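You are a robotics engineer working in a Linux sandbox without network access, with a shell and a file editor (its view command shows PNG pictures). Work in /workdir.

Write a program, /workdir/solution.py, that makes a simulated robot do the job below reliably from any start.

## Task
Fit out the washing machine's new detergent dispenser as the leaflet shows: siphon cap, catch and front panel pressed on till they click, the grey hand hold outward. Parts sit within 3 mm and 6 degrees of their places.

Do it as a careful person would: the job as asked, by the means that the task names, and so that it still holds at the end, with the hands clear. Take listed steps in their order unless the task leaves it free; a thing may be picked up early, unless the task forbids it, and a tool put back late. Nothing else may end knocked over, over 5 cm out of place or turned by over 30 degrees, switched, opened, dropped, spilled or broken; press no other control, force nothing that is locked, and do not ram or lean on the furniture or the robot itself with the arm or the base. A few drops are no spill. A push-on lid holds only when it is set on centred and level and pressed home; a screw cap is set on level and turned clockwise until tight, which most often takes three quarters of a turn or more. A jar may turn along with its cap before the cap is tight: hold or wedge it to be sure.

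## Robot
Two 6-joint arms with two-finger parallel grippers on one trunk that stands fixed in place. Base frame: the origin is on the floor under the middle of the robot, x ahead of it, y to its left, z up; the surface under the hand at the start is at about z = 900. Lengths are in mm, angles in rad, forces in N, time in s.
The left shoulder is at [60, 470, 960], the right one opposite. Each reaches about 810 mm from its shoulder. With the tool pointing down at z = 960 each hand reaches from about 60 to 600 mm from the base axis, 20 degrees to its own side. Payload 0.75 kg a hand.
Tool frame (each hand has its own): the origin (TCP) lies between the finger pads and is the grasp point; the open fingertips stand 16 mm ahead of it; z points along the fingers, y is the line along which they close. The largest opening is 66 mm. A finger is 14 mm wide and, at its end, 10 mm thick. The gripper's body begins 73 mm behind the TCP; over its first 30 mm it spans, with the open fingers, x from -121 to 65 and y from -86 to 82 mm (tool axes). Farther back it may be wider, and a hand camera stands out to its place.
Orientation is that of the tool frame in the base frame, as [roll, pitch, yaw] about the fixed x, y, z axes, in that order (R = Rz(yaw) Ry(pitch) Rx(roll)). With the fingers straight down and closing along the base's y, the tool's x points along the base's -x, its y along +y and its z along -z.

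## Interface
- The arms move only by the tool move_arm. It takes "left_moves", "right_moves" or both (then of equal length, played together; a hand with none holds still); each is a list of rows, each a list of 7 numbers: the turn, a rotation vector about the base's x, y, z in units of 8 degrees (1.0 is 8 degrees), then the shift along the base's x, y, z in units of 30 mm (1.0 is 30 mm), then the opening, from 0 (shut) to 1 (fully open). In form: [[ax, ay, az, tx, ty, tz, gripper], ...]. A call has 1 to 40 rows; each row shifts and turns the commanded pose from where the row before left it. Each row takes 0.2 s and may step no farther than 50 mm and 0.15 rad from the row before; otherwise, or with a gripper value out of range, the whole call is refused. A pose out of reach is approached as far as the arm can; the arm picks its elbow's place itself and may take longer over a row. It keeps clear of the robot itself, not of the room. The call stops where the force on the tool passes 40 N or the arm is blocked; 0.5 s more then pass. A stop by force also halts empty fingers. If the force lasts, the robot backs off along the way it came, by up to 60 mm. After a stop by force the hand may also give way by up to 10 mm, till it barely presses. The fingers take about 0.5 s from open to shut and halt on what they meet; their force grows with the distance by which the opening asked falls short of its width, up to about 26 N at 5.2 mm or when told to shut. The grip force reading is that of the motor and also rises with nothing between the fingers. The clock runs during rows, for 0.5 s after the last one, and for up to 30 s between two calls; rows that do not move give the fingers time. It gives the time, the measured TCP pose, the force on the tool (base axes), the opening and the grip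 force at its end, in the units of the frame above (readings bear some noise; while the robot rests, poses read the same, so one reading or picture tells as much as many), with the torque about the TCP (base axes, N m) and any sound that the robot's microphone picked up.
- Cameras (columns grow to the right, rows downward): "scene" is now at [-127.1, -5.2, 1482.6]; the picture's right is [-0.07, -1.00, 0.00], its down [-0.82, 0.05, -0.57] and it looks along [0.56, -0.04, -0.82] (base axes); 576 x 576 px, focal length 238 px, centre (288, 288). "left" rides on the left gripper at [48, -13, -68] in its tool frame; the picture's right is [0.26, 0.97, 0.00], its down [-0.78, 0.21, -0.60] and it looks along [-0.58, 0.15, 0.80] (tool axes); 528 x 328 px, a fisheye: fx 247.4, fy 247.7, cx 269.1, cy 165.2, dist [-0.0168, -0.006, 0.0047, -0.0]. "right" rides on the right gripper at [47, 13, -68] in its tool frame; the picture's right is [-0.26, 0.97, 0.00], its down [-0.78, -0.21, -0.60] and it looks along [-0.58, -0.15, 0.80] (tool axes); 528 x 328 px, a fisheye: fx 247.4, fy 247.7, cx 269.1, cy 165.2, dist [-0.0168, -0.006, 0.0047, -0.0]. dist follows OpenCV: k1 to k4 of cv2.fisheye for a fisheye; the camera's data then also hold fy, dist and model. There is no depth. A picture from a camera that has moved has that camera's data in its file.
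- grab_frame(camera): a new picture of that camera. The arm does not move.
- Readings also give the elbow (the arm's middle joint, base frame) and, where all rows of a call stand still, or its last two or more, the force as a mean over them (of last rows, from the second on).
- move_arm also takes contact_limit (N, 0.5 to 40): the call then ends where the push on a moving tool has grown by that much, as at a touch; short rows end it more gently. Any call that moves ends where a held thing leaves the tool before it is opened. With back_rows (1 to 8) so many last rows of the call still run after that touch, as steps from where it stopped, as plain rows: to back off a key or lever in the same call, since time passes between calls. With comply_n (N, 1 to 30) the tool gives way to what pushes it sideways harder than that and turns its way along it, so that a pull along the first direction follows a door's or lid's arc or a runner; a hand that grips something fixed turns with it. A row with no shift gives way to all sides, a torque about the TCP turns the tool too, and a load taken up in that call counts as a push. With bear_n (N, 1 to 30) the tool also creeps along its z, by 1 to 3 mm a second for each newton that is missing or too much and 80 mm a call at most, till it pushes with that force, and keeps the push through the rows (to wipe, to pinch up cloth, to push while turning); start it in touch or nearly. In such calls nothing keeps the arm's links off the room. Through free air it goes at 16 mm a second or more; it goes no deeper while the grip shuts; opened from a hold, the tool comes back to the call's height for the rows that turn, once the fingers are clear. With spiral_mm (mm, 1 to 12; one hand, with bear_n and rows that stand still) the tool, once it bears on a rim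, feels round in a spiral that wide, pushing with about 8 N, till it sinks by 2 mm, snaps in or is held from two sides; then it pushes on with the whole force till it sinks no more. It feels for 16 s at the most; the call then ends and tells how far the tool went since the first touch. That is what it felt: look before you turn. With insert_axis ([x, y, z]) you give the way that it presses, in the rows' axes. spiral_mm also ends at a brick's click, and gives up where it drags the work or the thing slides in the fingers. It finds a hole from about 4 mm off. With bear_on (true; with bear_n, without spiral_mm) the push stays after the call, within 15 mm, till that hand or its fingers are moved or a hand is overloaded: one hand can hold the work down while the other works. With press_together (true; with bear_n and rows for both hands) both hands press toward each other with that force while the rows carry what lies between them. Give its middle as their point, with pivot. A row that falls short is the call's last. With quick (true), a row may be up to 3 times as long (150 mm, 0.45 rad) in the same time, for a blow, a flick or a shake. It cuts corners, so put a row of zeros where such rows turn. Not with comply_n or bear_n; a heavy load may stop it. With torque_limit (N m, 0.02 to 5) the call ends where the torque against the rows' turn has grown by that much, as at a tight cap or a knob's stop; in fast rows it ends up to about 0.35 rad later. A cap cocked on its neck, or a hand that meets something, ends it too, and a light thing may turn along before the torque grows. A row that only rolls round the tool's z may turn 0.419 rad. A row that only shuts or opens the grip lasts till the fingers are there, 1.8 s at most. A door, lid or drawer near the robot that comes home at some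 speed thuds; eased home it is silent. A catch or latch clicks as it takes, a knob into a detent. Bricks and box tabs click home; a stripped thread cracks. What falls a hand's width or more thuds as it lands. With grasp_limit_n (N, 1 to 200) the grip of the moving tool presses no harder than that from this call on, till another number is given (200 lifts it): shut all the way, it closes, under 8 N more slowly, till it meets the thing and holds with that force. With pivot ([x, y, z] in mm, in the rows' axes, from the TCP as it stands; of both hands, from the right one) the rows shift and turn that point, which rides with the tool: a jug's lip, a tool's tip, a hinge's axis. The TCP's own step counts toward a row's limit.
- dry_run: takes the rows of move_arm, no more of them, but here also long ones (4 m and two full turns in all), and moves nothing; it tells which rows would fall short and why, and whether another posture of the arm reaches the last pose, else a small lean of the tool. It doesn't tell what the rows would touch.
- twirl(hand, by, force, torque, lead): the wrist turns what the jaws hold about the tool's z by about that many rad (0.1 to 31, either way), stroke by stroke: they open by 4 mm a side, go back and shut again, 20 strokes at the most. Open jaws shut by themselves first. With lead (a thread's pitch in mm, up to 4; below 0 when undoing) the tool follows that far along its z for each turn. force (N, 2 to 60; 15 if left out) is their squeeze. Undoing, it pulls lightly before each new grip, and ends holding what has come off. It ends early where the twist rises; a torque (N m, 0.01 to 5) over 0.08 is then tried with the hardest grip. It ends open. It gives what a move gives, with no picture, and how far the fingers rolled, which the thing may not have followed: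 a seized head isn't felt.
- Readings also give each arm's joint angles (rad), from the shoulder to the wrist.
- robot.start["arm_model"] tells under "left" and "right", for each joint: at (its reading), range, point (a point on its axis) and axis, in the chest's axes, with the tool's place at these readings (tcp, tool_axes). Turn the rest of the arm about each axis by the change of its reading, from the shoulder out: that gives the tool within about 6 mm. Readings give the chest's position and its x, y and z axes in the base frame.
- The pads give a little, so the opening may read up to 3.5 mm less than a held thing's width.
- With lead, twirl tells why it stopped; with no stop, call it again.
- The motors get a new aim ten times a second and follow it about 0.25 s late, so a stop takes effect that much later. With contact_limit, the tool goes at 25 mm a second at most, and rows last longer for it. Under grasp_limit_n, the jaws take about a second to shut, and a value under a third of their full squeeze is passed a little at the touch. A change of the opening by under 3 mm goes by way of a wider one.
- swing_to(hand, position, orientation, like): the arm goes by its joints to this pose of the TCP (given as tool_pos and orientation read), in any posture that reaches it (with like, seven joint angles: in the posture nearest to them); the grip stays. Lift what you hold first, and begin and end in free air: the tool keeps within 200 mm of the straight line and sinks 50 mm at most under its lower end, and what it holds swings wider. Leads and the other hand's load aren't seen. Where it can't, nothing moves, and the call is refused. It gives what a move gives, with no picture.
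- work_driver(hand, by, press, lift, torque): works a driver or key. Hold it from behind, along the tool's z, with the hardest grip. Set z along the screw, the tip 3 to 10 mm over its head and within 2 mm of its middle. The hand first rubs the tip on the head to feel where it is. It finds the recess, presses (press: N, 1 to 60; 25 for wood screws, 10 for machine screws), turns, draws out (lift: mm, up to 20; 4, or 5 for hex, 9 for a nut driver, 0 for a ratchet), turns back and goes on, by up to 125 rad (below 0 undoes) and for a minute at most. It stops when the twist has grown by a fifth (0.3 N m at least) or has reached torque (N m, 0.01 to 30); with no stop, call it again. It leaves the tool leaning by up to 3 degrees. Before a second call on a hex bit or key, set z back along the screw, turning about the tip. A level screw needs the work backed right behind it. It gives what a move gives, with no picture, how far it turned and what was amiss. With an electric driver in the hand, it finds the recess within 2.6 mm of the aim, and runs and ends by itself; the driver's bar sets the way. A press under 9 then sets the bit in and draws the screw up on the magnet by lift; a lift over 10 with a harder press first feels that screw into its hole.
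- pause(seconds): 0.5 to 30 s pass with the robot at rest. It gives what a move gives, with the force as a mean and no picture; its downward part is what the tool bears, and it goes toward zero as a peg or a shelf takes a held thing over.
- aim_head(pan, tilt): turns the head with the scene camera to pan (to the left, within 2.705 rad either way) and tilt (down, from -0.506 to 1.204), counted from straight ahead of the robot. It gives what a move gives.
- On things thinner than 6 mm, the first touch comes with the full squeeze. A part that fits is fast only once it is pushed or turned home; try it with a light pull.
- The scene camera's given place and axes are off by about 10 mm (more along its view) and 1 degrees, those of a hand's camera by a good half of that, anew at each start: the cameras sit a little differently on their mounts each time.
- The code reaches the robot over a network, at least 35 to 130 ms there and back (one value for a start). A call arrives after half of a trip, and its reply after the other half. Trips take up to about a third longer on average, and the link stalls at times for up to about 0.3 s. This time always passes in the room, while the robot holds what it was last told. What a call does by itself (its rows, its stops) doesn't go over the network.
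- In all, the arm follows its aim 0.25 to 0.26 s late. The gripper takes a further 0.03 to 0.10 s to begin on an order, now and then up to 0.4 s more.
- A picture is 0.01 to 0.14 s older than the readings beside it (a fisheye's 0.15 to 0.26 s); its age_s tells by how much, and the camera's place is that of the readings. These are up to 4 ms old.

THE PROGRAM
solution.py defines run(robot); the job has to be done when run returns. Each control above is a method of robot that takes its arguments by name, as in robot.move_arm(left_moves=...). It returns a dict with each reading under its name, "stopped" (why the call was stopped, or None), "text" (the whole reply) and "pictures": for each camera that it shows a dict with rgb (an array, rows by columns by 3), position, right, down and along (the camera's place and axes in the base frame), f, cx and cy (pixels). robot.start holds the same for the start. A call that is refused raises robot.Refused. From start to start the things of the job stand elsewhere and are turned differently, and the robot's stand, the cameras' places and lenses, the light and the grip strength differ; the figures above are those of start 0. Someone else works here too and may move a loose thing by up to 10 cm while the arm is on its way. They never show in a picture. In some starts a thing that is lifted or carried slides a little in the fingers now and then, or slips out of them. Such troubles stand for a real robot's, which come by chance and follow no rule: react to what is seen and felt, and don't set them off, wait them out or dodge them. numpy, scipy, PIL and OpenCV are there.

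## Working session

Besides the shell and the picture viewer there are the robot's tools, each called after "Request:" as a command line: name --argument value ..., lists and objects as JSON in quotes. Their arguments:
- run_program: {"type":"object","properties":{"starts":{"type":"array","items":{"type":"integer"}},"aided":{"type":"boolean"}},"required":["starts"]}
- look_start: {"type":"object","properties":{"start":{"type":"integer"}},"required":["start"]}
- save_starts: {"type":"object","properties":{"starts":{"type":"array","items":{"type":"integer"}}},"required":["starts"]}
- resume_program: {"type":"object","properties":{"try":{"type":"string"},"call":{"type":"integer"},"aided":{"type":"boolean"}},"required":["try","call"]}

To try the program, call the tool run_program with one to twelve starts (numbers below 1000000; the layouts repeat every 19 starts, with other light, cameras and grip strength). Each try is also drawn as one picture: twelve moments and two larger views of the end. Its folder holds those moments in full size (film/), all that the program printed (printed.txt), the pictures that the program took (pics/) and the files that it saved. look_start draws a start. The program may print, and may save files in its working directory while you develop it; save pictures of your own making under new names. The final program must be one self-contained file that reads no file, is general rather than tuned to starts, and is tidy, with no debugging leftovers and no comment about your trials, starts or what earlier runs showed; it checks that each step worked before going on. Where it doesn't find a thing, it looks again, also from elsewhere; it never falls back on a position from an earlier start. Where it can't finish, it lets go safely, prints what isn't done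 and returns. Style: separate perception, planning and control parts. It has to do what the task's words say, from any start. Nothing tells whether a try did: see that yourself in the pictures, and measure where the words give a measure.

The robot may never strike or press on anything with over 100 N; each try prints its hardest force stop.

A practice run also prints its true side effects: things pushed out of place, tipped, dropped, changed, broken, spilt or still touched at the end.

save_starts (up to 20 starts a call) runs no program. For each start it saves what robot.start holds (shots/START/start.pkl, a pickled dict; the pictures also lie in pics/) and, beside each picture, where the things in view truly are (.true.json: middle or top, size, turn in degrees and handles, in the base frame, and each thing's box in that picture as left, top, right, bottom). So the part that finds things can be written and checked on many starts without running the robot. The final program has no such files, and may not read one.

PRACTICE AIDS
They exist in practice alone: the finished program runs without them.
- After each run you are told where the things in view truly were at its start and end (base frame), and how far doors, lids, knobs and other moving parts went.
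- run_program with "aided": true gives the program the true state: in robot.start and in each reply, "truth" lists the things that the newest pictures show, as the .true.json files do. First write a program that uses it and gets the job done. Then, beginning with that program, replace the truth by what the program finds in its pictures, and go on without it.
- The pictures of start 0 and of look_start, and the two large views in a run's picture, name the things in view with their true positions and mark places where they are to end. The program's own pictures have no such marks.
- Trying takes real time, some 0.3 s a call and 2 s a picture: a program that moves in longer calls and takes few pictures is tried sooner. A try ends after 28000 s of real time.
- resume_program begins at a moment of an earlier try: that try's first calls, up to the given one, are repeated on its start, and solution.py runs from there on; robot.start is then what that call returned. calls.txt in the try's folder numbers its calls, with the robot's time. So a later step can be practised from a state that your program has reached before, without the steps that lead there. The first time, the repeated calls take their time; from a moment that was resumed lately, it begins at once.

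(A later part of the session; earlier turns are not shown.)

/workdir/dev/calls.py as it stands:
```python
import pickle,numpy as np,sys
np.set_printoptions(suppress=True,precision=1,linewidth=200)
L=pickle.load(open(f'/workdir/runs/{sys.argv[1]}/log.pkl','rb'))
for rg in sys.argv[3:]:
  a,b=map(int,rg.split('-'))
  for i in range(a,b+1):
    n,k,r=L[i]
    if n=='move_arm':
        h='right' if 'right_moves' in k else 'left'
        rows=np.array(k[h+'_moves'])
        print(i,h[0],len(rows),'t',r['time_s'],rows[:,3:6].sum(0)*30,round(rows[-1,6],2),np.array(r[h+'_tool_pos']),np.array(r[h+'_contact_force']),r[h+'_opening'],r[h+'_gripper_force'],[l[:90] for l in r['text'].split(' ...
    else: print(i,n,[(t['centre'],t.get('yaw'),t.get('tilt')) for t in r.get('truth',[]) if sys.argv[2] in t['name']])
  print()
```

```bash
cd /workdir; cp -r src old/src_031; cat dev/build.py; cat src/a_geometry.py
```

```text
import glob,sys
src=''.join(open(f).read() for f in sorted(glob.glob('/workdir/src/*.py')))
if len(sys.argv)==1: out=src.rstrip()+'\n'
else:
    out=src.replace('def run(robot)','def job(robot)')+'\nimport sys,glob\n'+open('/workdir/dev/tools.py').read()+'\n'+open('/workdir/dev/harness.py').read()
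    if sys.argv[1]!='dev': out+=open(sys.argv[1]).read()
open('/workdir/solution.py','w').write(out); compile(out,'s','exec'); print(len(out.split('\n')),'lines')
"""Fit out a detergent dispenser with its flap, siphon cap, cover, catch and front panel.

Lengths are in mm and angles in rad. A pose is a 4 x 4 matrix, in the base frame
unless its name says otherwise; a step is a shift and a rotation vector. The file
has four parts: geometry, perception, planning and control.
"""
import contextlib
import functools
import itertools
import re
from dataclasses import dataclass, replace

import cv2
import numpy as np
from scipy.ndimage import distance_transform_edt
from scipy.sparse.csgraph import dijkstra
from scipy.spatial import ConvexHull
from scipy.spatial.transform import Rotation

# =============================================================================
# Geometry: poses and shapes
# =============================================================================
X, Y, Z = np.eye(3)
DEG = np.pi / 180
COUNTER = 900.0


def turn(vector):
    return cv2.Rodrigues(np.asarray(vector, float))[0]


def pose(position=(0, 0, 0), rotation=np.eye(3)):
    position = np.asarray(position, float)
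    result = np.zeros(np.broadcast_shapes(position.shape[:-1], rotation.shape[:-2]) + (4, 4))
    result[..., :3, :3], result[..., :3, 3], result[..., 3, 3] = rotation, position, 1
    return result


def about(axis, angle):
    """Rotation matrices about a unit axis, for any array of angles."""
    angle = np.asarray(angle, float)[..., None, None]
    cross = np.cross(np.eye(3), axis)
    return np.eye(3) + np.sin(angle) * cross + (1 - np.cos(angle)) * (cross @ cross)


def on_counter(x, y, yaw):
    x, y, yaw = np.broadcast_arrays(x, y, yaw)
    return pose(np.stack([x, y, np.full(x.shape, COUNTER)], -1), about(Z, yaw))


def inverse(frame):
    back = np.swapaxes(frame[..., :3, :3], -1, -2)
    return pose(-(back @ frame[..., :3, 3:])[..., 0], back)


def apply(frame, points):
    """Points (a single one, or rows of them) carried by one frame or by many."""
    points = np.asarray(points, float)
    origin = frame[..., :3, 3] if points.ndim == 1 else frame[..., None, :3, 3]
    return points @ np.swapaxes(frame[..., :3, :3], -1, -2) + origin


def nudged(frame, step):
    """The frame shifted by step[:3] and turned about its own origin by step[3:]."""
    return pose(frame[:3, 3] + step[:3], turn(step[3:]) @ frame[:3, :3])


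def step_between(start, end):
    rotation = Rotation.from_matrix(end[:3, :3] @ start[:3, :3].T)
    return np.r_[end[:3, 3] - start[:3, 3], rotation.as_rotvec()]


def between(start, end, count):
    """So many poses on the straight way from start to end, both included."""
    step = step_between(start, end)
    return np.array([nudged(start, step * share) for share in np.linspace(0, 1, count)])


def shifted(frame, shift):
    return pose(frame[..., :3, 3] + shift, frame[..., :3, :3])


def yaw_of(frame):
    return np.arctan2(frame[..., 1, 0], frame[..., 0, 0])


def wrapped(angle):
    return (angle + np.pi) % (2 * np.pi) - np.pi


def length(vectors):
    return np.sqrt((vectors * vectors).sum(-1))


def unit(vectors):
    return vectors / (length(vectors)[..., None] + 1e-12)


def spread(shift, angle):
    """Covariance of a pose from the standard deviations of its shift and turn."""
    return np.diag(np.r_[np.broadcast_to(shift, 3), np.broadcast_to(angle, 3)] ** 2)


def levered_spread(covariance, lever):
    """The covariance of a pose that rides at the end of a lever on a pose with this one."""
    carry = np.eye(6)
    carry[:3, 3:] = np.cross(lever, np.eye(3))
    return carry @ covariance @ carry.T


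def turned_spread(covariance, frame):
    both = np.kron(np.eye(2), frame[:3, :3])
    return both @ covariance @ both.T


@dataclass
class Edges:
    """Points on the outlines of a shape, as one eye sees them."""
    point: np.ndarray
    tangent: np.ndarray
    inward: np.ndarray
    outermost: np.ndarray  # nothing of the shape lies behind it
    of_top: np.ndarray  # it bounds a face that looks up

    def __len__(self):
        return len(self.point)

    def __getitem__(self, chosen):
        return Edges(*(column[chosen] for column in vars(self).values()))


class Shape:
    """A union of boxes (x0, x1, y0, y1, z0, z1, rounding) and upright
    cylinders (x, y, radius, z0, z1, rounding)."""

    def __init__(self, boxes=(), cylinders=(), spacing=1.5):
        self.boxes = np.array(boxes, float).reshape(-1, 7)
        self.cylinders = np.array(cylinders, float).reshape(-1, 6)
        self.spacing = spacing
        self.low, self.high = self.boxes[:, 0:6:2], self.boxes[:, 1:6:2]
        rows = [edge for box in self.boxes for edge in self._box_edges(box)]
        rows += [edge for cylinder in self.cylinders for edge in self._rims(cylinder)]
        point, tangent, first, second, rounding = (np.concatenate(a) for a in zip(*rows))
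        keep = np.all([self.distance(point + 0.3 * (a * first + b * second)) > 0
                       for a, b in ((1, -1), (-1, 1), (1, 1))], axis=0)
        self.point, self.tangent, self.first, self.second, self.rounding = (
            a[keep] for a in (point, tangent, first, second, rounding))
        self.bounds = np.array([self.point.min(0), self.point.max(0)])
        self.middle = self.bounds.mean(0)
        self.radius = length(self.bounds[1] - self.middle)
        self.corners = np.array(list(itertools.product(*self.bounds.T)))
        self.outline = self.point[ConvexHull(self.point).vertices]
        self.balls = np.pad(self.samples(int(12 + self.radius / 2)), ((0, 0), (0, 1)))

    def _stations(self, start, end):
        count = max(1, round((end - start) / self.spacing))
        return start + (np.arange(count) + 0.5) * (end - start) / count

    def _box_edges(self, box):
        limits, rounding = box[:6].reshape(3, 2), box[6]
        for along, (a, b) in enumerate(((1, 2), (2, 0), (0, 1))):
            stations = self._stations(limits[along, 0] + rounding, limits[along, 1] - rounding)
            for i, j in itertools.product((0, 1), repeat=2):
                point = np.zeros((len(stations), 3))
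                point[:, along], point[:, a], point[:, b] = stations, limits[a, i], limits[b, j]
                axes = np.eye(3)[[along, a, b]] * [[1], [2 * i - 1], [2 * j - 1]]
                yield (point, *(np.tile(axis, (len(point), 1)) for axis in axes),
                       np.full(len(point), rounding))

    def _rims(self, cylinder):
        x, y, radius, bottom, top, rounding = cylinder
        angle = self._stations(0, 2 * np.pi * radius) / radius
        outward = np.c_[np.cos(angle), np.sin(angle), 0 * angle]
        for height, side in ((bottom, -1), (top, 1)):
            yield (outward * radius + (x, y, height), np.cross(Z, outward), outward,
                   np.tile(side * Z, (len(angle), 1)), np.full(len(angle), rounding))

    def samples(self, count, inset=0.0):
        """So many points on the edges, far apart, drawn into the shape by inset."""
        chosen, gap = [], length(self.point - self.middle)
        for _ in range(count):
            chosen.append(gap.argmax())
            distance = length(self.point - self.point[chosen[-1]])
            gap = np.minimum(gap, distance) if len(chosen) > 1 else distance
        return (self.point - inset * (self.first + self.second))[chosen]

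    def distance(self, points):
        """How far the points lie outside the shape (below zero inside)."""
        points = points[:, None]
        x, y, radius, bottom, top, _ = self.cylinders.T
        radial = np.hypot(points[..., 0] - x, points[..., 1] - y) - radius
        axial = np.maximum(bottom - points[..., 2], points[..., 2] - top)
        beyond = np.concatenate([np.maximum(self.low - points, points - self.high),
                                 np.stack([radial, axial, np.full_like(axial, -1e3)], -1)], 1)
        return (length(np.maximum(beyond, 0)) + np.minimum(beyond.max(-1), 0)).min(1)

    def crosses(self, starts, ends, margin=0.0):
        """Which of the straight lines from starts to ends pass through the shape."""
        ray = ends - starts
        ray[np.abs(ray) < 1e-9] = 1e-9
        a = (self.low - margin - starts[:, None]) / ray[:, None]
        b = (self.high + margin - starts[:, None]) / ray[:, None]
        enter, leave = np.minimum(a, b).max(-1), np.maximum(a, b).min(-1)
        crossed = (np.maximum(enter, 0) < np.minimum(leave, 1)).any(1)
        for x, y, radius, bottom, top, _ in self.cylinders:
            offset, flat = starts[:, :2] - (x, y), ray[:, :2]
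            caps = (np.array([bottom - margin, top + margin]) - starts[:, 2:]) / ray[:, 2:]
            first, last = np.maximum(caps.min(1), 0), np.minimum(caps.max(1), 1)
            nearest = np.clip(-(offset * flat).sum(1) / (flat * flat).sum(1), first, last)
            crossed |= (first < last) & (length(offset + nearest[:, None] * flat) < radius + margin)
        return crossed

    def _outlines(self, eye):
        """All outlines for an eye, hidden ones too, and beside each a point just outside."""
        sight = unit(eye - self.point)
        faces_1, faces_2 = (sight * self.first).sum(1) > 0, (sight * self.second).sum(1) > 0
        corner = self.first + self.second
        across = unit(np.cross(self.tangent, sight))
        across *= np.sign((across * corner).sum(1))[:, None]
        of_top = np.where(faces_1, self.first[:, 2], self.second[:, 2]) > 0.5
        columns = (self.point + self.rounding[:, None] * (across - corner), self.tangent, -across,
                   of_top, self.point + 0.2 * across)
        rows = [[column[faces_1 != faces_2] for column in columns]]
        for x, y, radius, bottom, top, rounding in self.cylinders:
            height = self._stations(bottom + rounding, top - rounding)[:, None]
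            bearing = np.arctan2(eye[1] - y, eye[0] - x)
            opening = np.arccos(min(1, radius / np.hypot(eye[0] - x, eye[1] - y)))
            for angle in (bearing - opening, bearing + opening):
                outward = np.array([np.cos(angle), np.sin(angle), 0]) + 0 * height
                side = outward * radius + (x, y, 0) + height * Z
                rows.append((side, Z + 0 * side, -outward, np.zeros(len(side), bool),
                             side + 0.2 * outward))
        return [np.concatenate(column) for column in zip(*rows)]

    def edges_from(self, eye):
        point, tangent, inward, of_top, beside = self._outlines(eye)
        behind = beside + unit(beside - eye) * 2 * self.radius
        edges = Edges(point, tangent, inward, ~self.crosses(beside, behind), of_top)
        return edges[~self.crosses(beside, eye + 0 * beside)]


class Hull:
    """The convex hull of some points."""

    def __init__(self, points):
        self.planes = np.unique(ConvexHull(points).equations.round(5), axis=0)

    def crosses(self, starts, ends, margin=0.0):
        normal, offset = self.planes[:, :3].T, self.planes[:, 3]
        outside, rate = starts @ normal + offset - margin, (ends - starts) @ normal
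        reach = -outside / np.where(np.abs(rate) < 1e-9, 1e-9, rate)
        enter = np.where(rate < 0, reach, 0).max(1)
        return np.maximum(enter, 0) < np.minimum(np.where(rate >= 0, reach, 1).min(1), 1)
```

```bash
cd /workdir; cat src/d_pictures.py src/f_counter.py src/g_motion.py
```

```text
# =============================================================================
# Perception: pictures
# =============================================================================
# For each colour, the mix of white-balanced red, green and blue that sets it off.
MIXES = {"blue": (-0.5, 0, 0.5), "green": (-0.45, 0.9, -0.45), "purple": (0, -0.9, 0.9),
         "white": (-1.36, 0, 1.8), "dark": (-0.3, -0.3, -0.3)}
WHITE_TINT = np.array([0.28, -0.03])  # white against the wood: blueness and greenness
GOOD_FIT, SURE_FIT = 0.5, 0.82


def ramp(value, low, high):
    return np.clip((value - low) / (high - low), 0, 1)


class Picture:
    """One picture with its lens. Points are given in the camera's frame."""

    def __init__(self, name, data):
        self.name = name
        axes = np.array([data["right"], data["down"], data["along"]], float).T
        self.read_pose = pose(data["position"], Rotation.from_matrix(axes).as_matrix())
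        self.focal = np.array([data["f"], data.get("fy", data["f"])])
        self.centre = np.array([data["cx"], data["cy"]])
        self.bend = data.get("dist")
        self.rgb = cv2.GaussianBlur(data["rgb"].astype(np.float32), (0, 0), 0.6)
        self.size = np.array(self.rgb.shape[1::-1])
        red, green, blue = np.moveaxis(np.log(self.rgb + 6), -1, 0)
        self.tint = np.stack([blue - red, green - (red + blue) / 2], -1)
        self.shade = self.rgb.mean(-1)
        self.shade /= np.percentile(self.shade, 80)
        self.share, self.layers, self.used = {}, {}, False
        self.explained = np.zeros(self.shade.shape, bool)  # pixels of the job's own things

    def balance(self, wood):
        """Sort the pixels into colours, given the tint of the counter's wood."""
        u, v = np.moveaxis(self.tint - wood, -1, 0).astype(np.float32)
        lit = ramp(self.shade, 0.3, 0.45)
        plain, bluish = lit * (1 - ramp(np.abs(v), 0.08, 0.18)), ramp(np.abs(u), 0.07, 0.15)
        self.share = {"wood": plain * (1 - bluish),
                      "white": plain * bluish * (u > 0) * (1 - ramp(u, 0.5, 0.7)),
                      "blue": ramp(u, 0.5, 0.85) * ramp(v, -0.25, -0.15),
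                      "green": ramp(v, 0.15, 0.4) * ramp(u, 0, 0.15),
                      "purple": ramp(-v, 0.12, 0.25) * ramp(u, 0.2, 0.35),
                      "cloth": ramp(-v, 0.12, 0.25) * (1 - ramp(u, 0.2, 0.35)),
                      "dark": 1 - lit}
        u, v = wood + WHITE_TINT
        around = cv2.GaussianBlur(self.rgb.mean(-1), (0, 0), 8) + 0.3 * np.percentile(self.rgb, 80)
        balanced = self.rgb * np.exp([u / 2, -v, -u / 2]) * 1.3 / around[..., None]
        self.layers = {colour: np.dstack([balanced @ mix, self.shade]).astype(np.float32)
                       for colour, mix in MIXES.items()}

    def project(self, points):
        if self.bend is None:
            return points[..., :2] / np.maximum(points[..., 2:], 1) * self.focal + self.centre
        radius = length(points[..., :2]) + 1e-9
        angle = np.arctan2(radius, points[..., 2])
        angle = np.where(angle < 1.07, angle * np.polyval([*self.bend[::-1], 1], angle ** 2), 9)
        return points[..., :2] * (angle / radius)[..., None] * self.focal + self.centre

    def shows(self, pixels, border=3):
        return ((pixels >= border) & (pixels < self.size - 1 - border)).all(-1)

    def read(self, layer, pixels):
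        """A layer's values at the nearest pixels."""
        column, row = np.moveaxis(np.clip(pixels + 0.5, 0, self.size - 1).astype(int), -1, 0)
        return layer[row, column]

    def cover(self, points, grow=0):
        """The pixels inside the hull of some points."""
        mask = np.zeros(self.shade.shape, np.uint8)
        pixels = self.project(points)
        pixels = pixels[self.shows(pixels, -300)]
        if len(pixels) > 2:
            cv2.fillConvexPoly(mask, cv2.convexHull(np.rint(pixels).astype(np.int32)), 1)
        return cv2.dilate(mask, np.ones((2 * grow + 1, 2 * grow + 1))) > 0

    def filling(self, points, colour, ignored):
        """How well a colour fills the hull of some points, with bare wood all round it."""
        inside, around = self.cover(points), self.cover(points, 5) & ~self.cover(points, 1)
        inside, around = inside & ~ignored, around & ~ignored
        own, wood = self.share[colour], self.share["wood"]
        return own[inside].sum() / (inside.sum() + 1) + (wood - own)[around].sum() / (around.sum() + 1)


def hand_hold_agrees(picture, place, hidden):
    """Up to 1 if the panel, placed so, has its grey hand hold where the picture has it, and
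    down to -1 if that is on the other side. hidden tells which points other things hide."""
    eye, vote = inverse(place)[:3, 3], 0.0
    for side in (-1, 1):
        facing = side * eye[0] > 0.3 * eye[2]
        if side * eye[0] < -0.12 * eye[2]:
            continue
        spots = ((13.5, 55), (9, 20)) if facing else ((13, 57), (0, 68))
        lines = apply(place, np.array([[(side * x, y, z) for y in range(-42, 43, 6)] for x, z in spots]))
        pixels = picture.project(lines)
        hold, white = picture.read(picture.shade, pixels)
        telling = (picture.shows(pixels) & ~hidden(lines.reshape(-1, 3)).reshape(2, -1)).all(0)
        grey = ramp(-hold / (white + 0.01), -0.85, -0.65) * (1 - picture.read(picture.share["wood"], pixels[0]))
        vote -= side * (2 * grey - 1)[telling & (white > 0.3)].sum() / len(telling)
    return np.clip(vote, -1, 1)


class Probe:
    """Where the picture has edges, across each edge of a shape placed before the camera."""

    def __init__(self, picture, edges, colour, place, reach):
        points = apply(place, edges.point)
        pixels = picture.project(points)
        shown = picture.shows(pixels)
        edges, points, pixels = edges[shown], points[shown], pixels[shown]
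        self.count = len(edges)
        if not self.count:
            return
        # How each pixel moves when its point moves along the camera's axes.
        flow = (picture.project(points[:, None] + 0.01 * np.eye(3)) - pixels[:, None]) / 0.01
        along, inward = (np.einsum("ij,ijk->ik", way @ place[:3, :3].T, flow)
                         for way in (edges.tangent, edges.inward))
        along = unit(along)
        across = along[:, ::-1] * (-1, 1)
        across *= np.where((across * inward).sum(1) < 0, -1, 1)[:, None]
        by_shift = np.einsum("ijk,ik->ij", flow, across)
        # The last column lets all outlines swell or shrink a little, as blur makes them.
        self.slopes = np.c_[by_shift, np.cross(points - place[:3, 3], by_shift), np.ones(len(edges))]

        stations = np.arange(-reach - 1, reach + 1.1, 0.5)
        lines = pixels[:, None] + stations[:, None] * across[:, None]
        profile = sum(cv2.remap(picture.layers[colour], np.float32(lines + side * along[:, None]),
                                None, cv2.INTER_LINEAR, borderMode=cv2.BORDER_REPLICATE)
                      for side in (-1.5, 0, 1.5)) / 3
        tinted, shaded = np.moveaxis(profile[:, 2:] - profile[:, :-2], -1, 0)
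        outermost, of_top = edges.outermost[:, None], edges.of_top[:, None]
        lit_top = of_top & (colour == "white")
        inner = np.where(lit_top, np.maximum(shaded, -0.3 * shaded), 0.6 * np.abs(shaded))
        rise = np.where(outermost, np.maximum(tinted, 0) + 0.3 * np.abs(shaded), inner)
        before, here, after = rise[:, :-2], rise[:, 1:-1], rise[:, 2:]
        peak = (here > before) & (here >= after)
        between_stations = 0.25 * (before - after) / np.minimum(before + after - 2 * here, -1e-6)
        self.offsets = np.where(peak, stations[2:-2] + between_stations, 0)
        self.strength = np.where(peak, here ** 2 / (here ** 2 + 0.04 ** 2), 0)
        self.telling = edges.outermost | (edges.of_top & (colour == "white"))

    def likelihood(self, step, width):
        miss = self.offsets - (self.slopes @ step)[:, None]
        return self.strength * np.exp(-0.5 * (miss / width) ** 2)


@dataclass
class Match:
    """How well a shape fits a picture."""
    place: np.ndarray  # in the camera's frame
    covariance: np.ndarray
    quality: float  # about the share of its outlines that lie on edges of the picture
    surprise: float  # squared standard deviations from the guess
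    count: int

    @property
    def merit(self):
        return self.quality - 0.002 * self.surprise


def fit_edges(picture, edges, colour, guess, prior, place, widths):
    """Draw a shape from place onto the picture's edges, looking ever less widely for them."""
    known = np.diag(np.full(7, 0.25 ** -2))
    known[:6, :6] = np.linalg.inv(prior)
    for width in widths:
        probe = Probe(picture, edges, colour, place, np.ceil(2.5 * width))
        if probe.count < 8:
            return Match(place, prior, 0, 0, 0)
        step, strayed = np.zeros(7), np.r_[step_between(guess, place), 0]
        for _ in range(5):
            likelihood = probe.likelihood(step, width)
            total = likelihood.sum(1)
            weight = total / (total + 0.25) * np.where(probe.telling, 1, 0.4) / (2 * width ** 2)
            target = (likelihood * probe.offsets).sum(1) / (total + 1e-9)
            weighted = probe.slopes.T * weight
            information = weighted @ probe.slopes + known
            step = np.linalg.solve(information, weighted @ target - known @ strayed)
        place = nudged(place, step[:6])
    agreement = probe.likelihood(step, 1.0).max(1)[probe.telling]
    strayed = step_between(guess, place)
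    return Match(place, np.linalg.inv(information)[:6, :6], agreement.sum() / (len(agreement) + 2),
                 strayed @ known[:6, :6] @ strayed, probe.count)


def match_shape(picture, edges_at, colour, guess, prior):
    """The best fit near a guess; edges_at gives the edges in sight for a place."""
    def best_from(starts, edges, widths):
        few = edges[::len(edges) // 150 + 1]
        rough = max((fit_edges(picture, few, colour, guess, prior, start, widths)
                     for start in starts), key=lambda match: match.merit)
        edges = edges_at(rough.place)
        return fit_edges(picture, edges, colour, guess, prior, rough.place, (1.5, 1, 0.8)), edges

    edges = edges_at(guess)
    if len(edges) < 8:
        return Match(guess, prior, 0, 0, 0)
    steps = np.random.default_rng(0).multivariate_normal(np.zeros(6), prior, 24)
    starts = np.array([guess] + [nudged(guess, 1.2 * step) for step in steps])
    pixels = picture.project(apply(starts, edges.point[::max(1, len(edges) // 12)]))
    doubt = np.median(length(pixels[1:] - pixels[0]))
    widths = (6, 3.5, 2, 1.2) if doubt > 5 else (3.5, 2, 1.2)
    match, edges = best_from(starts[:int(np.clip(1.5 * doubt, 2, 25))], edges, widths)
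    # A fit may catch on the wrong one of some parallel edges, so try it shifted along them.
    while doubt > 4 and match.count and match.quality < SURE_FIT:
        hops = [shifted(match.place, axis * hop * np.sqrt(axis @ prior[:3, :3] @ axis))
                for axis in match.place[:3, :3].T for hop in (-1.8, -1.1, -0.5, 0.5, 1.1, 1.8)]
        other, edges = best_from(hops, edges, widths[-3:])
        if other.merit < match.merit + 0.02:
            break
        match = other
    return match


def likely_places(picture, from_base, kind, rest, area, ignored, count=3):
    """Places in an area of the counter where a thing, resting so, would cover its colour
    and little more. Pixels that are ignored tell nothing either way."""
    shape, own = kind.shape, picture.share[kind.colour] * ~ignored
    pace = np.clip(shape.radius / 14, 3, 8)
    spots = np.stack(np.meshgrid(*(np.arange(low, high, pace) for low, high in area),
                                 COUNTER + apply(rest, shape.middle)[2]), -1).reshape(-1, 3)
    pixels = picture.project(apply(from_base, spots))
    spots = spots[picture.shows(pixels) & (picture.read(own, pixels) > 0.4)]
    if not len(spots):
        return []

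    inside = apply(rest, shape.samples(36, inset=1.5 if kind.colour != "white" else 2.5))
    inside = inside[inside[:, 2] > 3 * kind.rest]
    corners = apply(rest, shape.corners)
    low, high = corners.min(0), corners.max(0)
    gap = 3 + 1.5 * np.median(length(apply(from_base, spots))) / picture.focal[0]
    ring = np.array([(x, y, z) for z in (0, high[2]) for x, y in itertools.product(
        *(np.linspace(a - gap, b + gap, 5) for a, b in zip(low[:2], high[:2])))
        if not (low[0] - gap < x < high[0] + gap and low[1] - gap < y < high[1] + gap)])
    inner = np.where(ignored, 0.3, own)
    outer = np.where(ignored, -0.1, 0.3 * picture.share["wood"] - own)

    yaws = np.arange(0, np.pi, max(5 * DEG, 1.5 * pace / length(high - low) * 2))
    scores = np.zeros((len(yaws), len(spots)))
    for score, yaw in zip(scores, yaws):
        places = from_base @ on_counter(spots[:, 0], spots[:, 1], yaw)
        pixels = picture.project(apply(places, inside))
        score += np.where(picture.shows(pixels), picture.read(inner, pixels), 0.3).mean(1)
        good = score > 0.45
        around = picture.read(outer, picture.project(apply(places[good], ring)))
        score[good] += around.reshape(-1, 2, len(ring) // 2).max(1).mean(1)
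    found = []
    while len(found) < count and scores.max() > 0.5:
        turned, at = np.unravel_index(scores.argmax(), scores.shape)
        found.append(on_counter(*spots[at, :2], yaws[turned]) @ rest)
        alike = np.abs(wrapped(2 * (yaws - yaws[turned]))) < 50 * DEG
        scores[np.ix_(alike | (len(kind.turns) > 2), length(spots - spots[at]) < 25)] = 0
    return found


class Counter:
    """Where the counter ends and what else stands on it, as a scene picture shows it.
    A wary map takes more things for tall, and asks for more room beside them."""
    PACE = 10.0
    AXES = np.arange(150, 900, PACE), np.arange(-1000, 900, PACE), COUNTER + np.arange(0, 450, PACE)
    LIP = 8.0  # the counter's front face makes it seem to reach this much nearer
    FLAT, TALL, LEAFLET_WIDTH = 2, 28, 25  # in cells
    LEAFLET_SLOPE = 1.9

    def __init__(self, world, picture, wary):
        self.low, self.margin = (8, 12.0) if wary else (12, -8.0)
        from_base = inverse(world.camera("scene"))
        for kind in world.things:
            picture.explained |= picture.cover(
                apply(from_base @ world.place(kind), kind.shape.outline), 4)
        wood, cloth, other = self._sort(picture)
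        cells = np.stack(np.meshgrid(*self.AXES, indexing="ij"), -1)
        pixels = picture.project(apply(from_base, cells))
        ahead = pixels[:, np.abs(self.AXES[1] + 100) < 300, 0]
        self.edge = self._edge(picture.read(wood | picture.explained, ahead).mean(1))
        height = self._heights(picture.read(other, pixels), picture.read(cloth, pixels[:, :, 0]))
        free = np.arange(len(self.AXES[2])) >= height[..., None]
        self.room = distance_transform_edt(free, self.PACE) - self.PACE / 2

    @staticmethod
    def _sort(picture):
        """The pixels of bare wood, of cloth, and of other things that are not the job's."""
        unknown = ~picture.explained
        wood, cloth = (cv2.medianBlur(np.float32(picture.share[colour]), 3)
                       for colour in ("wood", "cloth"))
        plainly = cv2.erode(np.uint8((wood + cloth < 0.35) & unknown), np.ones((4, 4)))
        wood, cloth = wood > 0.6, cloth > 0.6
        other = cv2.morphologyEx(np.uint8(~wood & ~cloth & unknown), cv2.MORPH_CLOSE, np.ones((7, 7)))
        other = cv2.morphologyEx(other, cv2.MORPH_OPEN, np.ones((4, 4))) > 0
        return wood, cloth & unknown, other & (cv2.dilate(plainly, np.ones((25, 13))) > 0) & unknown

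    def _edge(self, bare):
        """Where the wood begins, from its share in each row of cells."""
        first = np.argmax((bare > 0.5)[:-7] & (np.convolve(bare, np.ones(8), "valid") > 4))
        return self.AXES[0][first + 2] + self.LIP - self.PACE * (
            0.5 + np.minimum(2 * bare[max(first - 1, 0):first + 2], 1).sum())

    def _heights(self, covered, cloth):
        """How high things stand on each cell. A thing is no higher than its upright is covered,
        and a low one covers as much again by its depth; but a tall one may be of clear glass."""
        height = np.logical_and.accumulate(covered, axis=2).sum(2)
        height[self.AXES[0] < self.edge + 30] = 0
        tall = cv2.dilate(np.uint8(height > self.low), np.ones((9, 9))) > 0
        tall &= height > self.FLAT
        # What is tall and wide, near the front, is the leaflet: it leans back from its foot.
        foot = tall.argmax(0)
        near = tall.any(0) & (self.AXES[0][foot] < self.edge + 150)
        leaflet = cv2.morphologyEx(np.uint8(near)[None], cv2.MORPH_OPEN, np.ones((1, self.LEAFLET_WIDTH)))
        leaning = self.LEAFLET_SLOPE * (np.arange(len(height))[:, None] - foot + 3)
        top = np.minimum(np.where(leaflet, leaning, np.inf), self.TALL)
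        height = np.where(tall, top, np.maximum(height / 2, np.minimum(height, self.FLAT)))
        return np.maximum(height, self.FLAT * (cloth & (self.AXES[0] > self.edge + 30)[:, None]))

    def distance(self, points):
        """How far the points are from all that stands on the counter besides the job's things."""
        cell = np.rint((points - [axis[0] for axis in self.AXES]) / self.PACE)
        cell = np.clip(cell, 0, np.array(self.room.shape) - 1)
        return self.room[tuple(np.moveaxis(cell.astype(int), -1, 0))]


# =============================================================================
# Planning: free room, ways and viewpoints
# =============================================================================
ARM_MARGIN = 25.0
WAY_MARGIN, LEAST_MARGIN = 22.0, 4.0  # wanted and needed on a way


def gaps_to(kind, place, balls):
    """How far each ball stays from a thing at a place."""
    points, radii = apply(inverse(place), balls[..., :3]), balls[..., 3]
    distance = length(points - np.clip(points, *kind.shape.bounds))
    near = distance - radii < 20
    distance[near] = kind.shape.distance(points[near])
    return distance - radii


class Obstacles:
    """All that a hand must keep clear of, as it stands now."""

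    def __init__(self, world, counter, hand, without=(), other_arm=True):
        self.counter, self.hand = counter, hand
        self.held = [kind for kind, thing in world.things.items() if thing.parent == hand]
        self.things = {kind: world.place(kind) for kind in world.things
                       if kind not in (*self.held, *without)}
        self.tool_balls = np.vstack([hand_balls(world.opening[hand])] + [
            carried(world.local(kind), kind.shape.balls) for kind in self.held])
        other = OTHER[hand]
        self.arm = np.zeros((0, 4))
        if other_arm:
            self.keep_from(other, world.tool(other), world.opening[other])

    def keep_from(self, hand, tool, opening):
        self.arm = np.vstack([self.arm, arm_balls(hand, joints_for(hand, tool), hand_balls(opening))])

    def gaps(self, balls):
        """For each obstacle, how far sets of balls stay from it."""
        middles, radii = balls[..., :3], balls[..., 3]
        over = np.maximum(middles[..., 2] - COUNTER, self.counter.edge - 30 - middles[..., 0])
        gaps = {"counter": over - radii,
                "clutter": self.counter.distance(middles) - radii - self.counter.margin}
        gaps.update({kind: gaps_to(kind, place, balls) for kind, place in self.things.items()})
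        if len(self.arm):
            apart = length(middles[..., None, :] - self.arm[:, :3]) - self.arm[:, 3]
            gaps["arm"] = apart.min(-1) - radii - ARM_MARGIN
        return {obstacle: gap.min(-1) for obstacle, gap in gaps.items()}

    def clearance(self, joints):
        """How far the arm and its load stay from everything, for each set of joint angles."""
        return np.min(list(self.gaps(arm_balls(self.hand, joints, self.tool_balls)).values()), 0)


def drawn_in(hand, joints, radius=110.0, height=1120.0):
    """The arm drawn back near its shoulder, with the same swing and roll and the tool down."""
    tool = pose(SHOULDER[hand] * (1, 1, 0) + about(Z, joints[0]) @ (radius, 0, height),
                about(Z, joints[0]) @ DOWN)
    return np.r_[joints_for(hand, tool)[:5], joints[5]]


def parked(hand, joints):
    return drawn_in(hand, np.r_[-0.35 if hand == "right" else 0, 0, 0, 0, 0, joints[5]])


def overhead(hand, tool, rise):
    """Joint angles with the tool so much higher, and nearer to the shoulder if it must be."""
    inward = unit((SHOULDER[hand] - tool[:3, 3]) * (1, 1, 0))
    joints = joints_for(hand, shifted(tool, rise * Z + np.arange(0, 120, 10)[:, None] * inward))
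    return joints[np.argmax(joints[:, 2] > min(0.9, joints_for(hand, tool)[2]) - 0.05)]


def joint_distance(start, end):
    return length((end - start) * (1, 1, 1, 0.4, 0.4, 0.2))


def joint_line(start, end):
    return np.linspace(start, end, 2 + int(joint_distance(start, end) / 0.04))


def stops_near(hand, joints):
    """Joint angles worth passing through on the way from or to these."""
    tool = tool_at(hand, joints)
    stops = [joints_for(hand, shifted(tool, rise * Z)) for rise in (35, 80)]
    stops += [joints + lift * np.array([0, -1, 0.4, 0, 0.3, 0]) for lift in (0.15, 0.4)]
    stops += [drawn_in(hand, joints, radius) for radius in (110, 220, 330)]
    swings = np.array([0, -0.3, 0.3])[:, None, None] * np.eye(6)[0]
    return (stops + swings).reshape(-1, 6)


def find_way(obstacles, start, goal):
    """Corners of a short way in joint space from start to goal that keeps as well clear of
    everything as it can, or None if each way would touch something."""
    hand, ends = obstacles.hand, np.array([start, goal])
    at_ends = obstacles.clearance(ends)
    least = min(LEAST_MARGIN, at_ends.min() - 3)
    stops = np.vstack([stops_near(hand, end) for end in ends])
    stops = np.vstack([ends, stops[(room_in(stops) > -0.05) & (obstacles.clearance(stops) > least)]])
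    costs = 0.1 + joint_distance(stops[:, None], stops)
    checked = set()
    while True:
        before = dijkstra(costs, indices=0, return_predecessors=True)[1]
        if before[1] < 0:
            return None
        way = [1]
        while way[0]:
            way.insert(0, before[way[0]])
        legs = set(zip(way, way[1:])) - checked
        if not legs:
            return stops[way]
        checked |= legs
        for leg in legs:
            line = joint_line(*stops[list(leg)])
            room = obstacles.clearance(line)
            wanted = np.minimum((at_ends + 60 * joint_distance(line[:, None], ends)).min(1), WAY_MARGIN)
            tight = 0.005 * (np.maximum(wanted - room, 0) ** 2).sum()
            costs[leg] += tight if room.min() > least else np.inf


def viewpoints(world, hand, target, distances, rises):
    """Tool poses in reach from which a hand's camera has the target in view."""
    bearing, rise, distance, lean, aside = (a.ravel() for a in np.meshgrid(
        np.arange(-180, 180, 15) * DEG, np.array(rises) * DEG, distances,
        np.array([-20, 0, 20, 40, 60]) * DEG, np.array([-25, 0, 25]) * DEG))
    sight = (about(Z, bearing) @ about(Y, rise))[..., 0]
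    rotation = about(Z, bearing + aside) @ about(Y, -lean) @ DOWN
    eyes = target - sight * distance[:, None]
    tools = pose(eyes - rotation @ world.mount[hand][:3, 3], rotation)
    seen = apply(inverse(tools @ world.mount[hand]), target)
    off_middle = length(seen[:, :2] / seen[:, 2:] / (0.7, 0.4))
    room = room_in(joints_for(hand, tools))
    keep = (room > 0.1) & (seen[:, 2] > 0) & (off_middle < 1)
    return tools[keep], (0.3 * off_middle ** 2 + 0.03 / room)[keep]


def find_view(world, obstacles, points, distances, rises, margin):
    """The way to a clear pose from which a hand sees these points best, or None."""
    hand = obstacles.hand
    start = joints_for(hand, world.tool(hand))
    tools, costs = viewpoints(world, hand, points.mean(0), distances, rises)
    joints = joints_for(hand, tools)
    eyes = apply(tools, world.mount[hand][:3, 3])
    costs += 0.1 * length(joints - start)
    clear = np.flatnonzero(obstacles.clearance(joints) > margin)
    best = clear[np.argsort(costs[clear])][:60]
    for index in best:
        costs[index] += 4 * world.hidden(hand, eyes[index], points, None, tools[index]).mean()
    ways = (find_way(obstacles, start, joints[index]) for index in best[np.argsort(costs[best])][:6])
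    return next((way for way in ways if way is not None), None)
```

```bash
cd /workdir; grep -h -B7 -A8 "heard: pop" runs/031_start55/log.txt | cut -c1-170; echo; grep -h -B7 -A28 "heard: pop" runs/031_start60/log.txt | cut -c1-170
```

```text
[248 t=350] aligned [-0.5 -0. 15.4 -1.2 -0.5 0.2] F [11.7 15.7 2. ] 16.0
[249 t=352] IN catch [0.5 -1. 3.5 -0.5 0.3 0.2] F [-3. -5.4 1.7] 16.0
[250 t=352] pivot catch True 0.84 [0.1 0.1 -0.1 -0.1 0.1 0.2]
[251 t=354] down [0.6 -0.8 0.9 -0.2 -0.3 0.2] F [7.6 12.5 13.8] 16.0
[252 t=355] push 7 [0.5 -0.8 0.7 -0.2 -0.3 0.1] F [1.7 4.5 15.7] 16.0
[253 t=356] !! ['heard: snap']
[253 t=356] push 11 [0.5 -0.9 0.3 -0.4 -0.2 0.2] F [7.6 12.5 27.5] 16.0
[254 t=358] !! ['heard: pop']
[257 t=362] see r dispe ok q=0.84 s=3 n=155 d=167 err [2.6 1.9 0.1 0.2]
[257 t=362] see r catch ok q=0.84 s=0 n=81 d=124 err [2.1 2.3 -0.5 0.1] rel [-0.6 0.4 -0.6 -0.2]
[257 t=362] SEATED catch True False [0.8 -0.5 0.1 -0. -0.4 -0.2] F [-1.9 -1.6 -10.2] 27.0
[259 t=364] see r catch ok q=0.85 s=0 n=70 d=169 err [2. 2.5 -0.6 -0. ] rel [-0.5 0.5 -0.7 -0.3]
[261 t=366] see r catch ok q=0.86 s=1 n=65 d=130 err [2.1 2.5 -0.7 0.1] rel [-0.6 0.5 -0.8 -0.2]
[264 t=369] see r catch ok q=0.80 s=1 n=90 d=102 err [2.1 2.4 -0.5 0. ] rel [-0.6 0.4 -0.6 -0.2]
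[265 t=371] closed 16.0 33.0
[266 t=372] !! ['heard: snap']

[503 t=610] aligned [1.7 -0.2 35.9 0.3 -0.6 0.1] F [14.2 -19.4 3. ] 24.9
[504 t=612] IN front panel [1.3 -1. 23. -0.5 0.3 -0. ] F [-3.1 5.1 0.9] 24.9
[505 t=612] pivot front panel True 0.85 [-0. 0.1 0. -0. 0. -0. ]
[506 t=615] down [1.2 -0.3 4.3 0.5 -0.2 -0.2] F [2.6 -4.2 10.4] 24.9
[507 t=616] push 7 [1.3 -0.4 3. 0.5 -0.5 -0.1] F [13.2 -16.5 17.5] 24.9
[508 t=618] !! ['heard: snap']
[508 t=618] push 11 [1.5 -1.7 2.2 -0.1 -1. 0.3] F [13. -15.7 25. ] 25.0
[509 t=619] !! ['heard: pop']
[512 t=623] see l dispe ok q=0.82 s=4 n=234 d=183 err [5.6 1.8 0. 0.8]
[512 t=623] see l front ok q=0.90 s=1 n=145 d=142 err [4.6 1.4 0.7 0.1] rel [-1. -0.3 0.7 -0.7]
[512 t=623] SEATED front panel True False [-0. 0.2 1.7 -0.5 -0.4 -0.7] F [-0.4 2. -9.7] 36.2
[514 t=625] see l front ok q=0.93 s=0 n=121 d=193 err [4.1 1.5 0.8 0.1] rel [-1.5 -0.2 0.8 -0.7]
[516 t=626] see l front ok q=0.91 s=0 n=149 d=150 err [3.9 1.6 0.9 0.1] rel [-1.7 -0.2 0.8 -0.7]
[520 t=630] see l front NO q=0.85 s=0 n=157 d=126 err [3.9 1.6 0.9 0.1] rel [-1.7 -0.2 0.8 -0.7]
[522 t=634] SETBACK the front panel is not where it was
[523 t=634] see l dispe ok q=0.89 s=1 n=267 d=194 err [5.6 1.9 0. 0.6]
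[523 t=634] see l front ok q=0.90 s=1 n=143 d=156 err [4.1 1.7 1. 0.2] rel [-1.3 -0.2 1. -0.4]
[523 t=634] SEATED front panel True False [-0.2 -0.4 1.9 -0.4 -0.3 -0.4] F [-0.2 -1.3 -8.7] 36.2
[526 t=637] see l front ok q=0.92 s=0 n=120 d=196 err [4.1 1.7 1. 0.2] rel [-1.4 -0.1 1. -0.4]
[528 t=638] see l front ok q=0.92 s=0 n=145 d=153 err [4.1 1.8 0.9 0.2] rel [-1.4 -0.1 0.9 -0.4]
[531 t=641] see l front NO q=0.84 s=1 n=158 d=125 err [4.1 1.8 0.9 0.2] rel [-1.4 -0.1 0.9 -0.4]
[533 t=644] SETBACK the front panel is not where it was
[534 t=644] see l dispe ok q=0.90 s=1 n=273 d=196 err [5.5 1.8 0. 0.6]
[534 t=644] see l front ok q=0.92 s=0 n=144 d=158 err [3.9 1.8 1.1 0.2] rel [-1.5 0. 1.1 -0.3]
[534 t=644] SEATED front panel True False [-0.5 -0.7 2.1 -0.4 -0.1 -0.3] F [-2.7 3.8 -9.9] 36.2
[537 t=648] see l front ok q=0.92 s=0 n=120 d=196 err [3.9 1.9 1.1 0.2] rel [-1.6 0.1 1.1 -0.3]
[539 t=649] see l front ok q=0.92 s=0 n=147 d=154 err [3.8 1.9 1.1 0.2] rel [-1.6 0.1 1.1 -0.3]
[542 t=652] see l front ok q=0.86 s=1 n=157 d=127 err [3.9 1.9 1.1 0.2] rel [-1.6 0. 1.1 -0.3]
[543 t=654] closed 25.1 27.8
[544 t=655] !! ['heard: snap']
[544 t=655] down [0. 1.2 1.1 0.4 0. -0.5] F [9.2 -11.2 15.4] 25.1
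[548 t=660] see l dispe ok q=0.90 s=1 n=267 d=187 err [5. 0.9 0. 0.1]
[548 t=660] see l front ok q=0.91 s=1 n=147 d=149 err [3.6 1.9 1. 0.8] rel [-1.3 0.9 1. 0.6]
[548 t=660] SEATED front panel True True [-0.4 -1.2 1. -0.3 -0.2 -0.4] F [-1.9 1.8 -10. ] 35.9
```

```bash
cd /workdir; python3 dev/calls.py 031_start55 catch 249-257 264-270| cut -c1-200;  python3 dev/calls.py 031_start60 front 506-512 | cut -c1-200; grep -c "heard: pop" runs/0{19,20,29,31}_*/log.txt | grep -v ":0"
```

```text
249 r 7 t 352.5 [ -0.4  -0.1 -30.8] 0.0 [309.3 -40.9 963.8] [-3.  -5.4  1.7] 16.0 33.2 []
250 grab_frame [([309.0, -38.0, 955.0], -89.0, 0)]
251 r 3 t 354.0 [ 0.5 -1.3 -4.9] 0.0 [309.2 -41.  961.2] [ 7.6 12.5 13.8] 16.0 33.0 []
252 r 3 t 355.2 [ -0.9  -3.7 -13.6] 0.0 [309.2 -41.1 961. ] [ 1.7  4.5 15.7] 16.0 33.0 []
253 r 3 t 356.5 [ -0.6  -2.9 -10.2] 0.0 [309.2 -41.1 960.6] [ 7.6 12.5 27.5] 16.0 32.8 ['heard: snap']
254 r 5 t 358.1 [ 1.5  6.3 24.5] 0.0 [308.8 -41.4 961. ] [2.2 3.1 9. ] 16.0 32.9 ['heard: pop']
255 r 3 t 360.0 [0. 0. 0.] 0.41 [309.2 -41.5 962.2] [-4.8 -6.8 -4.1] 27.0 0.2 []
256 r 9 t 362.4 [ 0.2  1.7 55.3] 0.41 [309.1 -41.2 991.6] [ -1.9  -1.6 -10.2] 27.0 0.1 []
257 grab_frame [([303.0, -38.0, 952.0], -88.0, 0)]

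264 grab_frame [([303.0, -38.0, 952.0], -88.0, 0)]
265 r 3 t 370.6 [0. 0. 0.] 0.0 [303.  -41.1 965.7] [2.1 2.1 6.4] 16.0 33.0 []
266 r 2 t 371.6 [ 1.2 -1.4 -3.5] 0.0 [303.6 -41.1 964.7] [ 7.5 11.9 17.3] 16.0 33.0 ['heard: snap']
267 r 2 t 372.7 [-0.2 -1.1  2.1] 0.0 [303.5 -41.1 964.7] [-0.3 -1.   5. ] 16.0 33.0 []
268 r 3 t 374.5 [0. 0. 0.] 0.41 [303.7 -40.8 964.8] [5.8 6.9 3.7] 27.0 0.2 []
269 r 9 t 377.0 [ 0.4  2.2 53.7] 0.41 [304.2 -41.2 994.4] [ -0.6  -2.7 -10.6] 27.0 0.0 []
270 grab_frame [([302.0, -38.0, 951.0], -88.0, 0)]

506 l 8 t 615.1 [ -0.9   1.7 -24.3] 0.0 [420.9  68.8 963.1] [ 2.6 -4.2 10.4] 24.9 27.9 []
507 l 3 t 616.3 [ -6.8   3.  -13.8] 0.0 [420.8  69.  961.8] [ 13.2 -16.5  17.5] 24.9 27.8 []
508 l 3 t 617.5 [ -3.6   2.  -13.5] 0.0 [420.1  69.5 960.9] [ 13.  -15.7  25. ] 25.0 28.2 ['heard: snap']
509 l 5 t 619.1 [ 6.8 -3.4 29.1] 0.0 [420.   69.6 961.8] [ 11.3 -15.2   9.8] 24.9 28.0 ['heard: pop']
510 l 3 t 620.5 [0. 0. 0.] 0.55 [420.2  70.1 962.2] [ 6.9 -8.4  7.6] 36.3 0.5 []
511 l 9 t 622.9 [ 1.7 -1.3 58.1] 0.55 [418.7  70.3 994.2] [-0.4  2.  -9.7] 36.2 0.0 []
512 grab_frame [([417.0, 66.0, 941.0], -104.0, 0)]

runs/031_start55/log.txt:1
runs/031_start60/log.txt:1
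```

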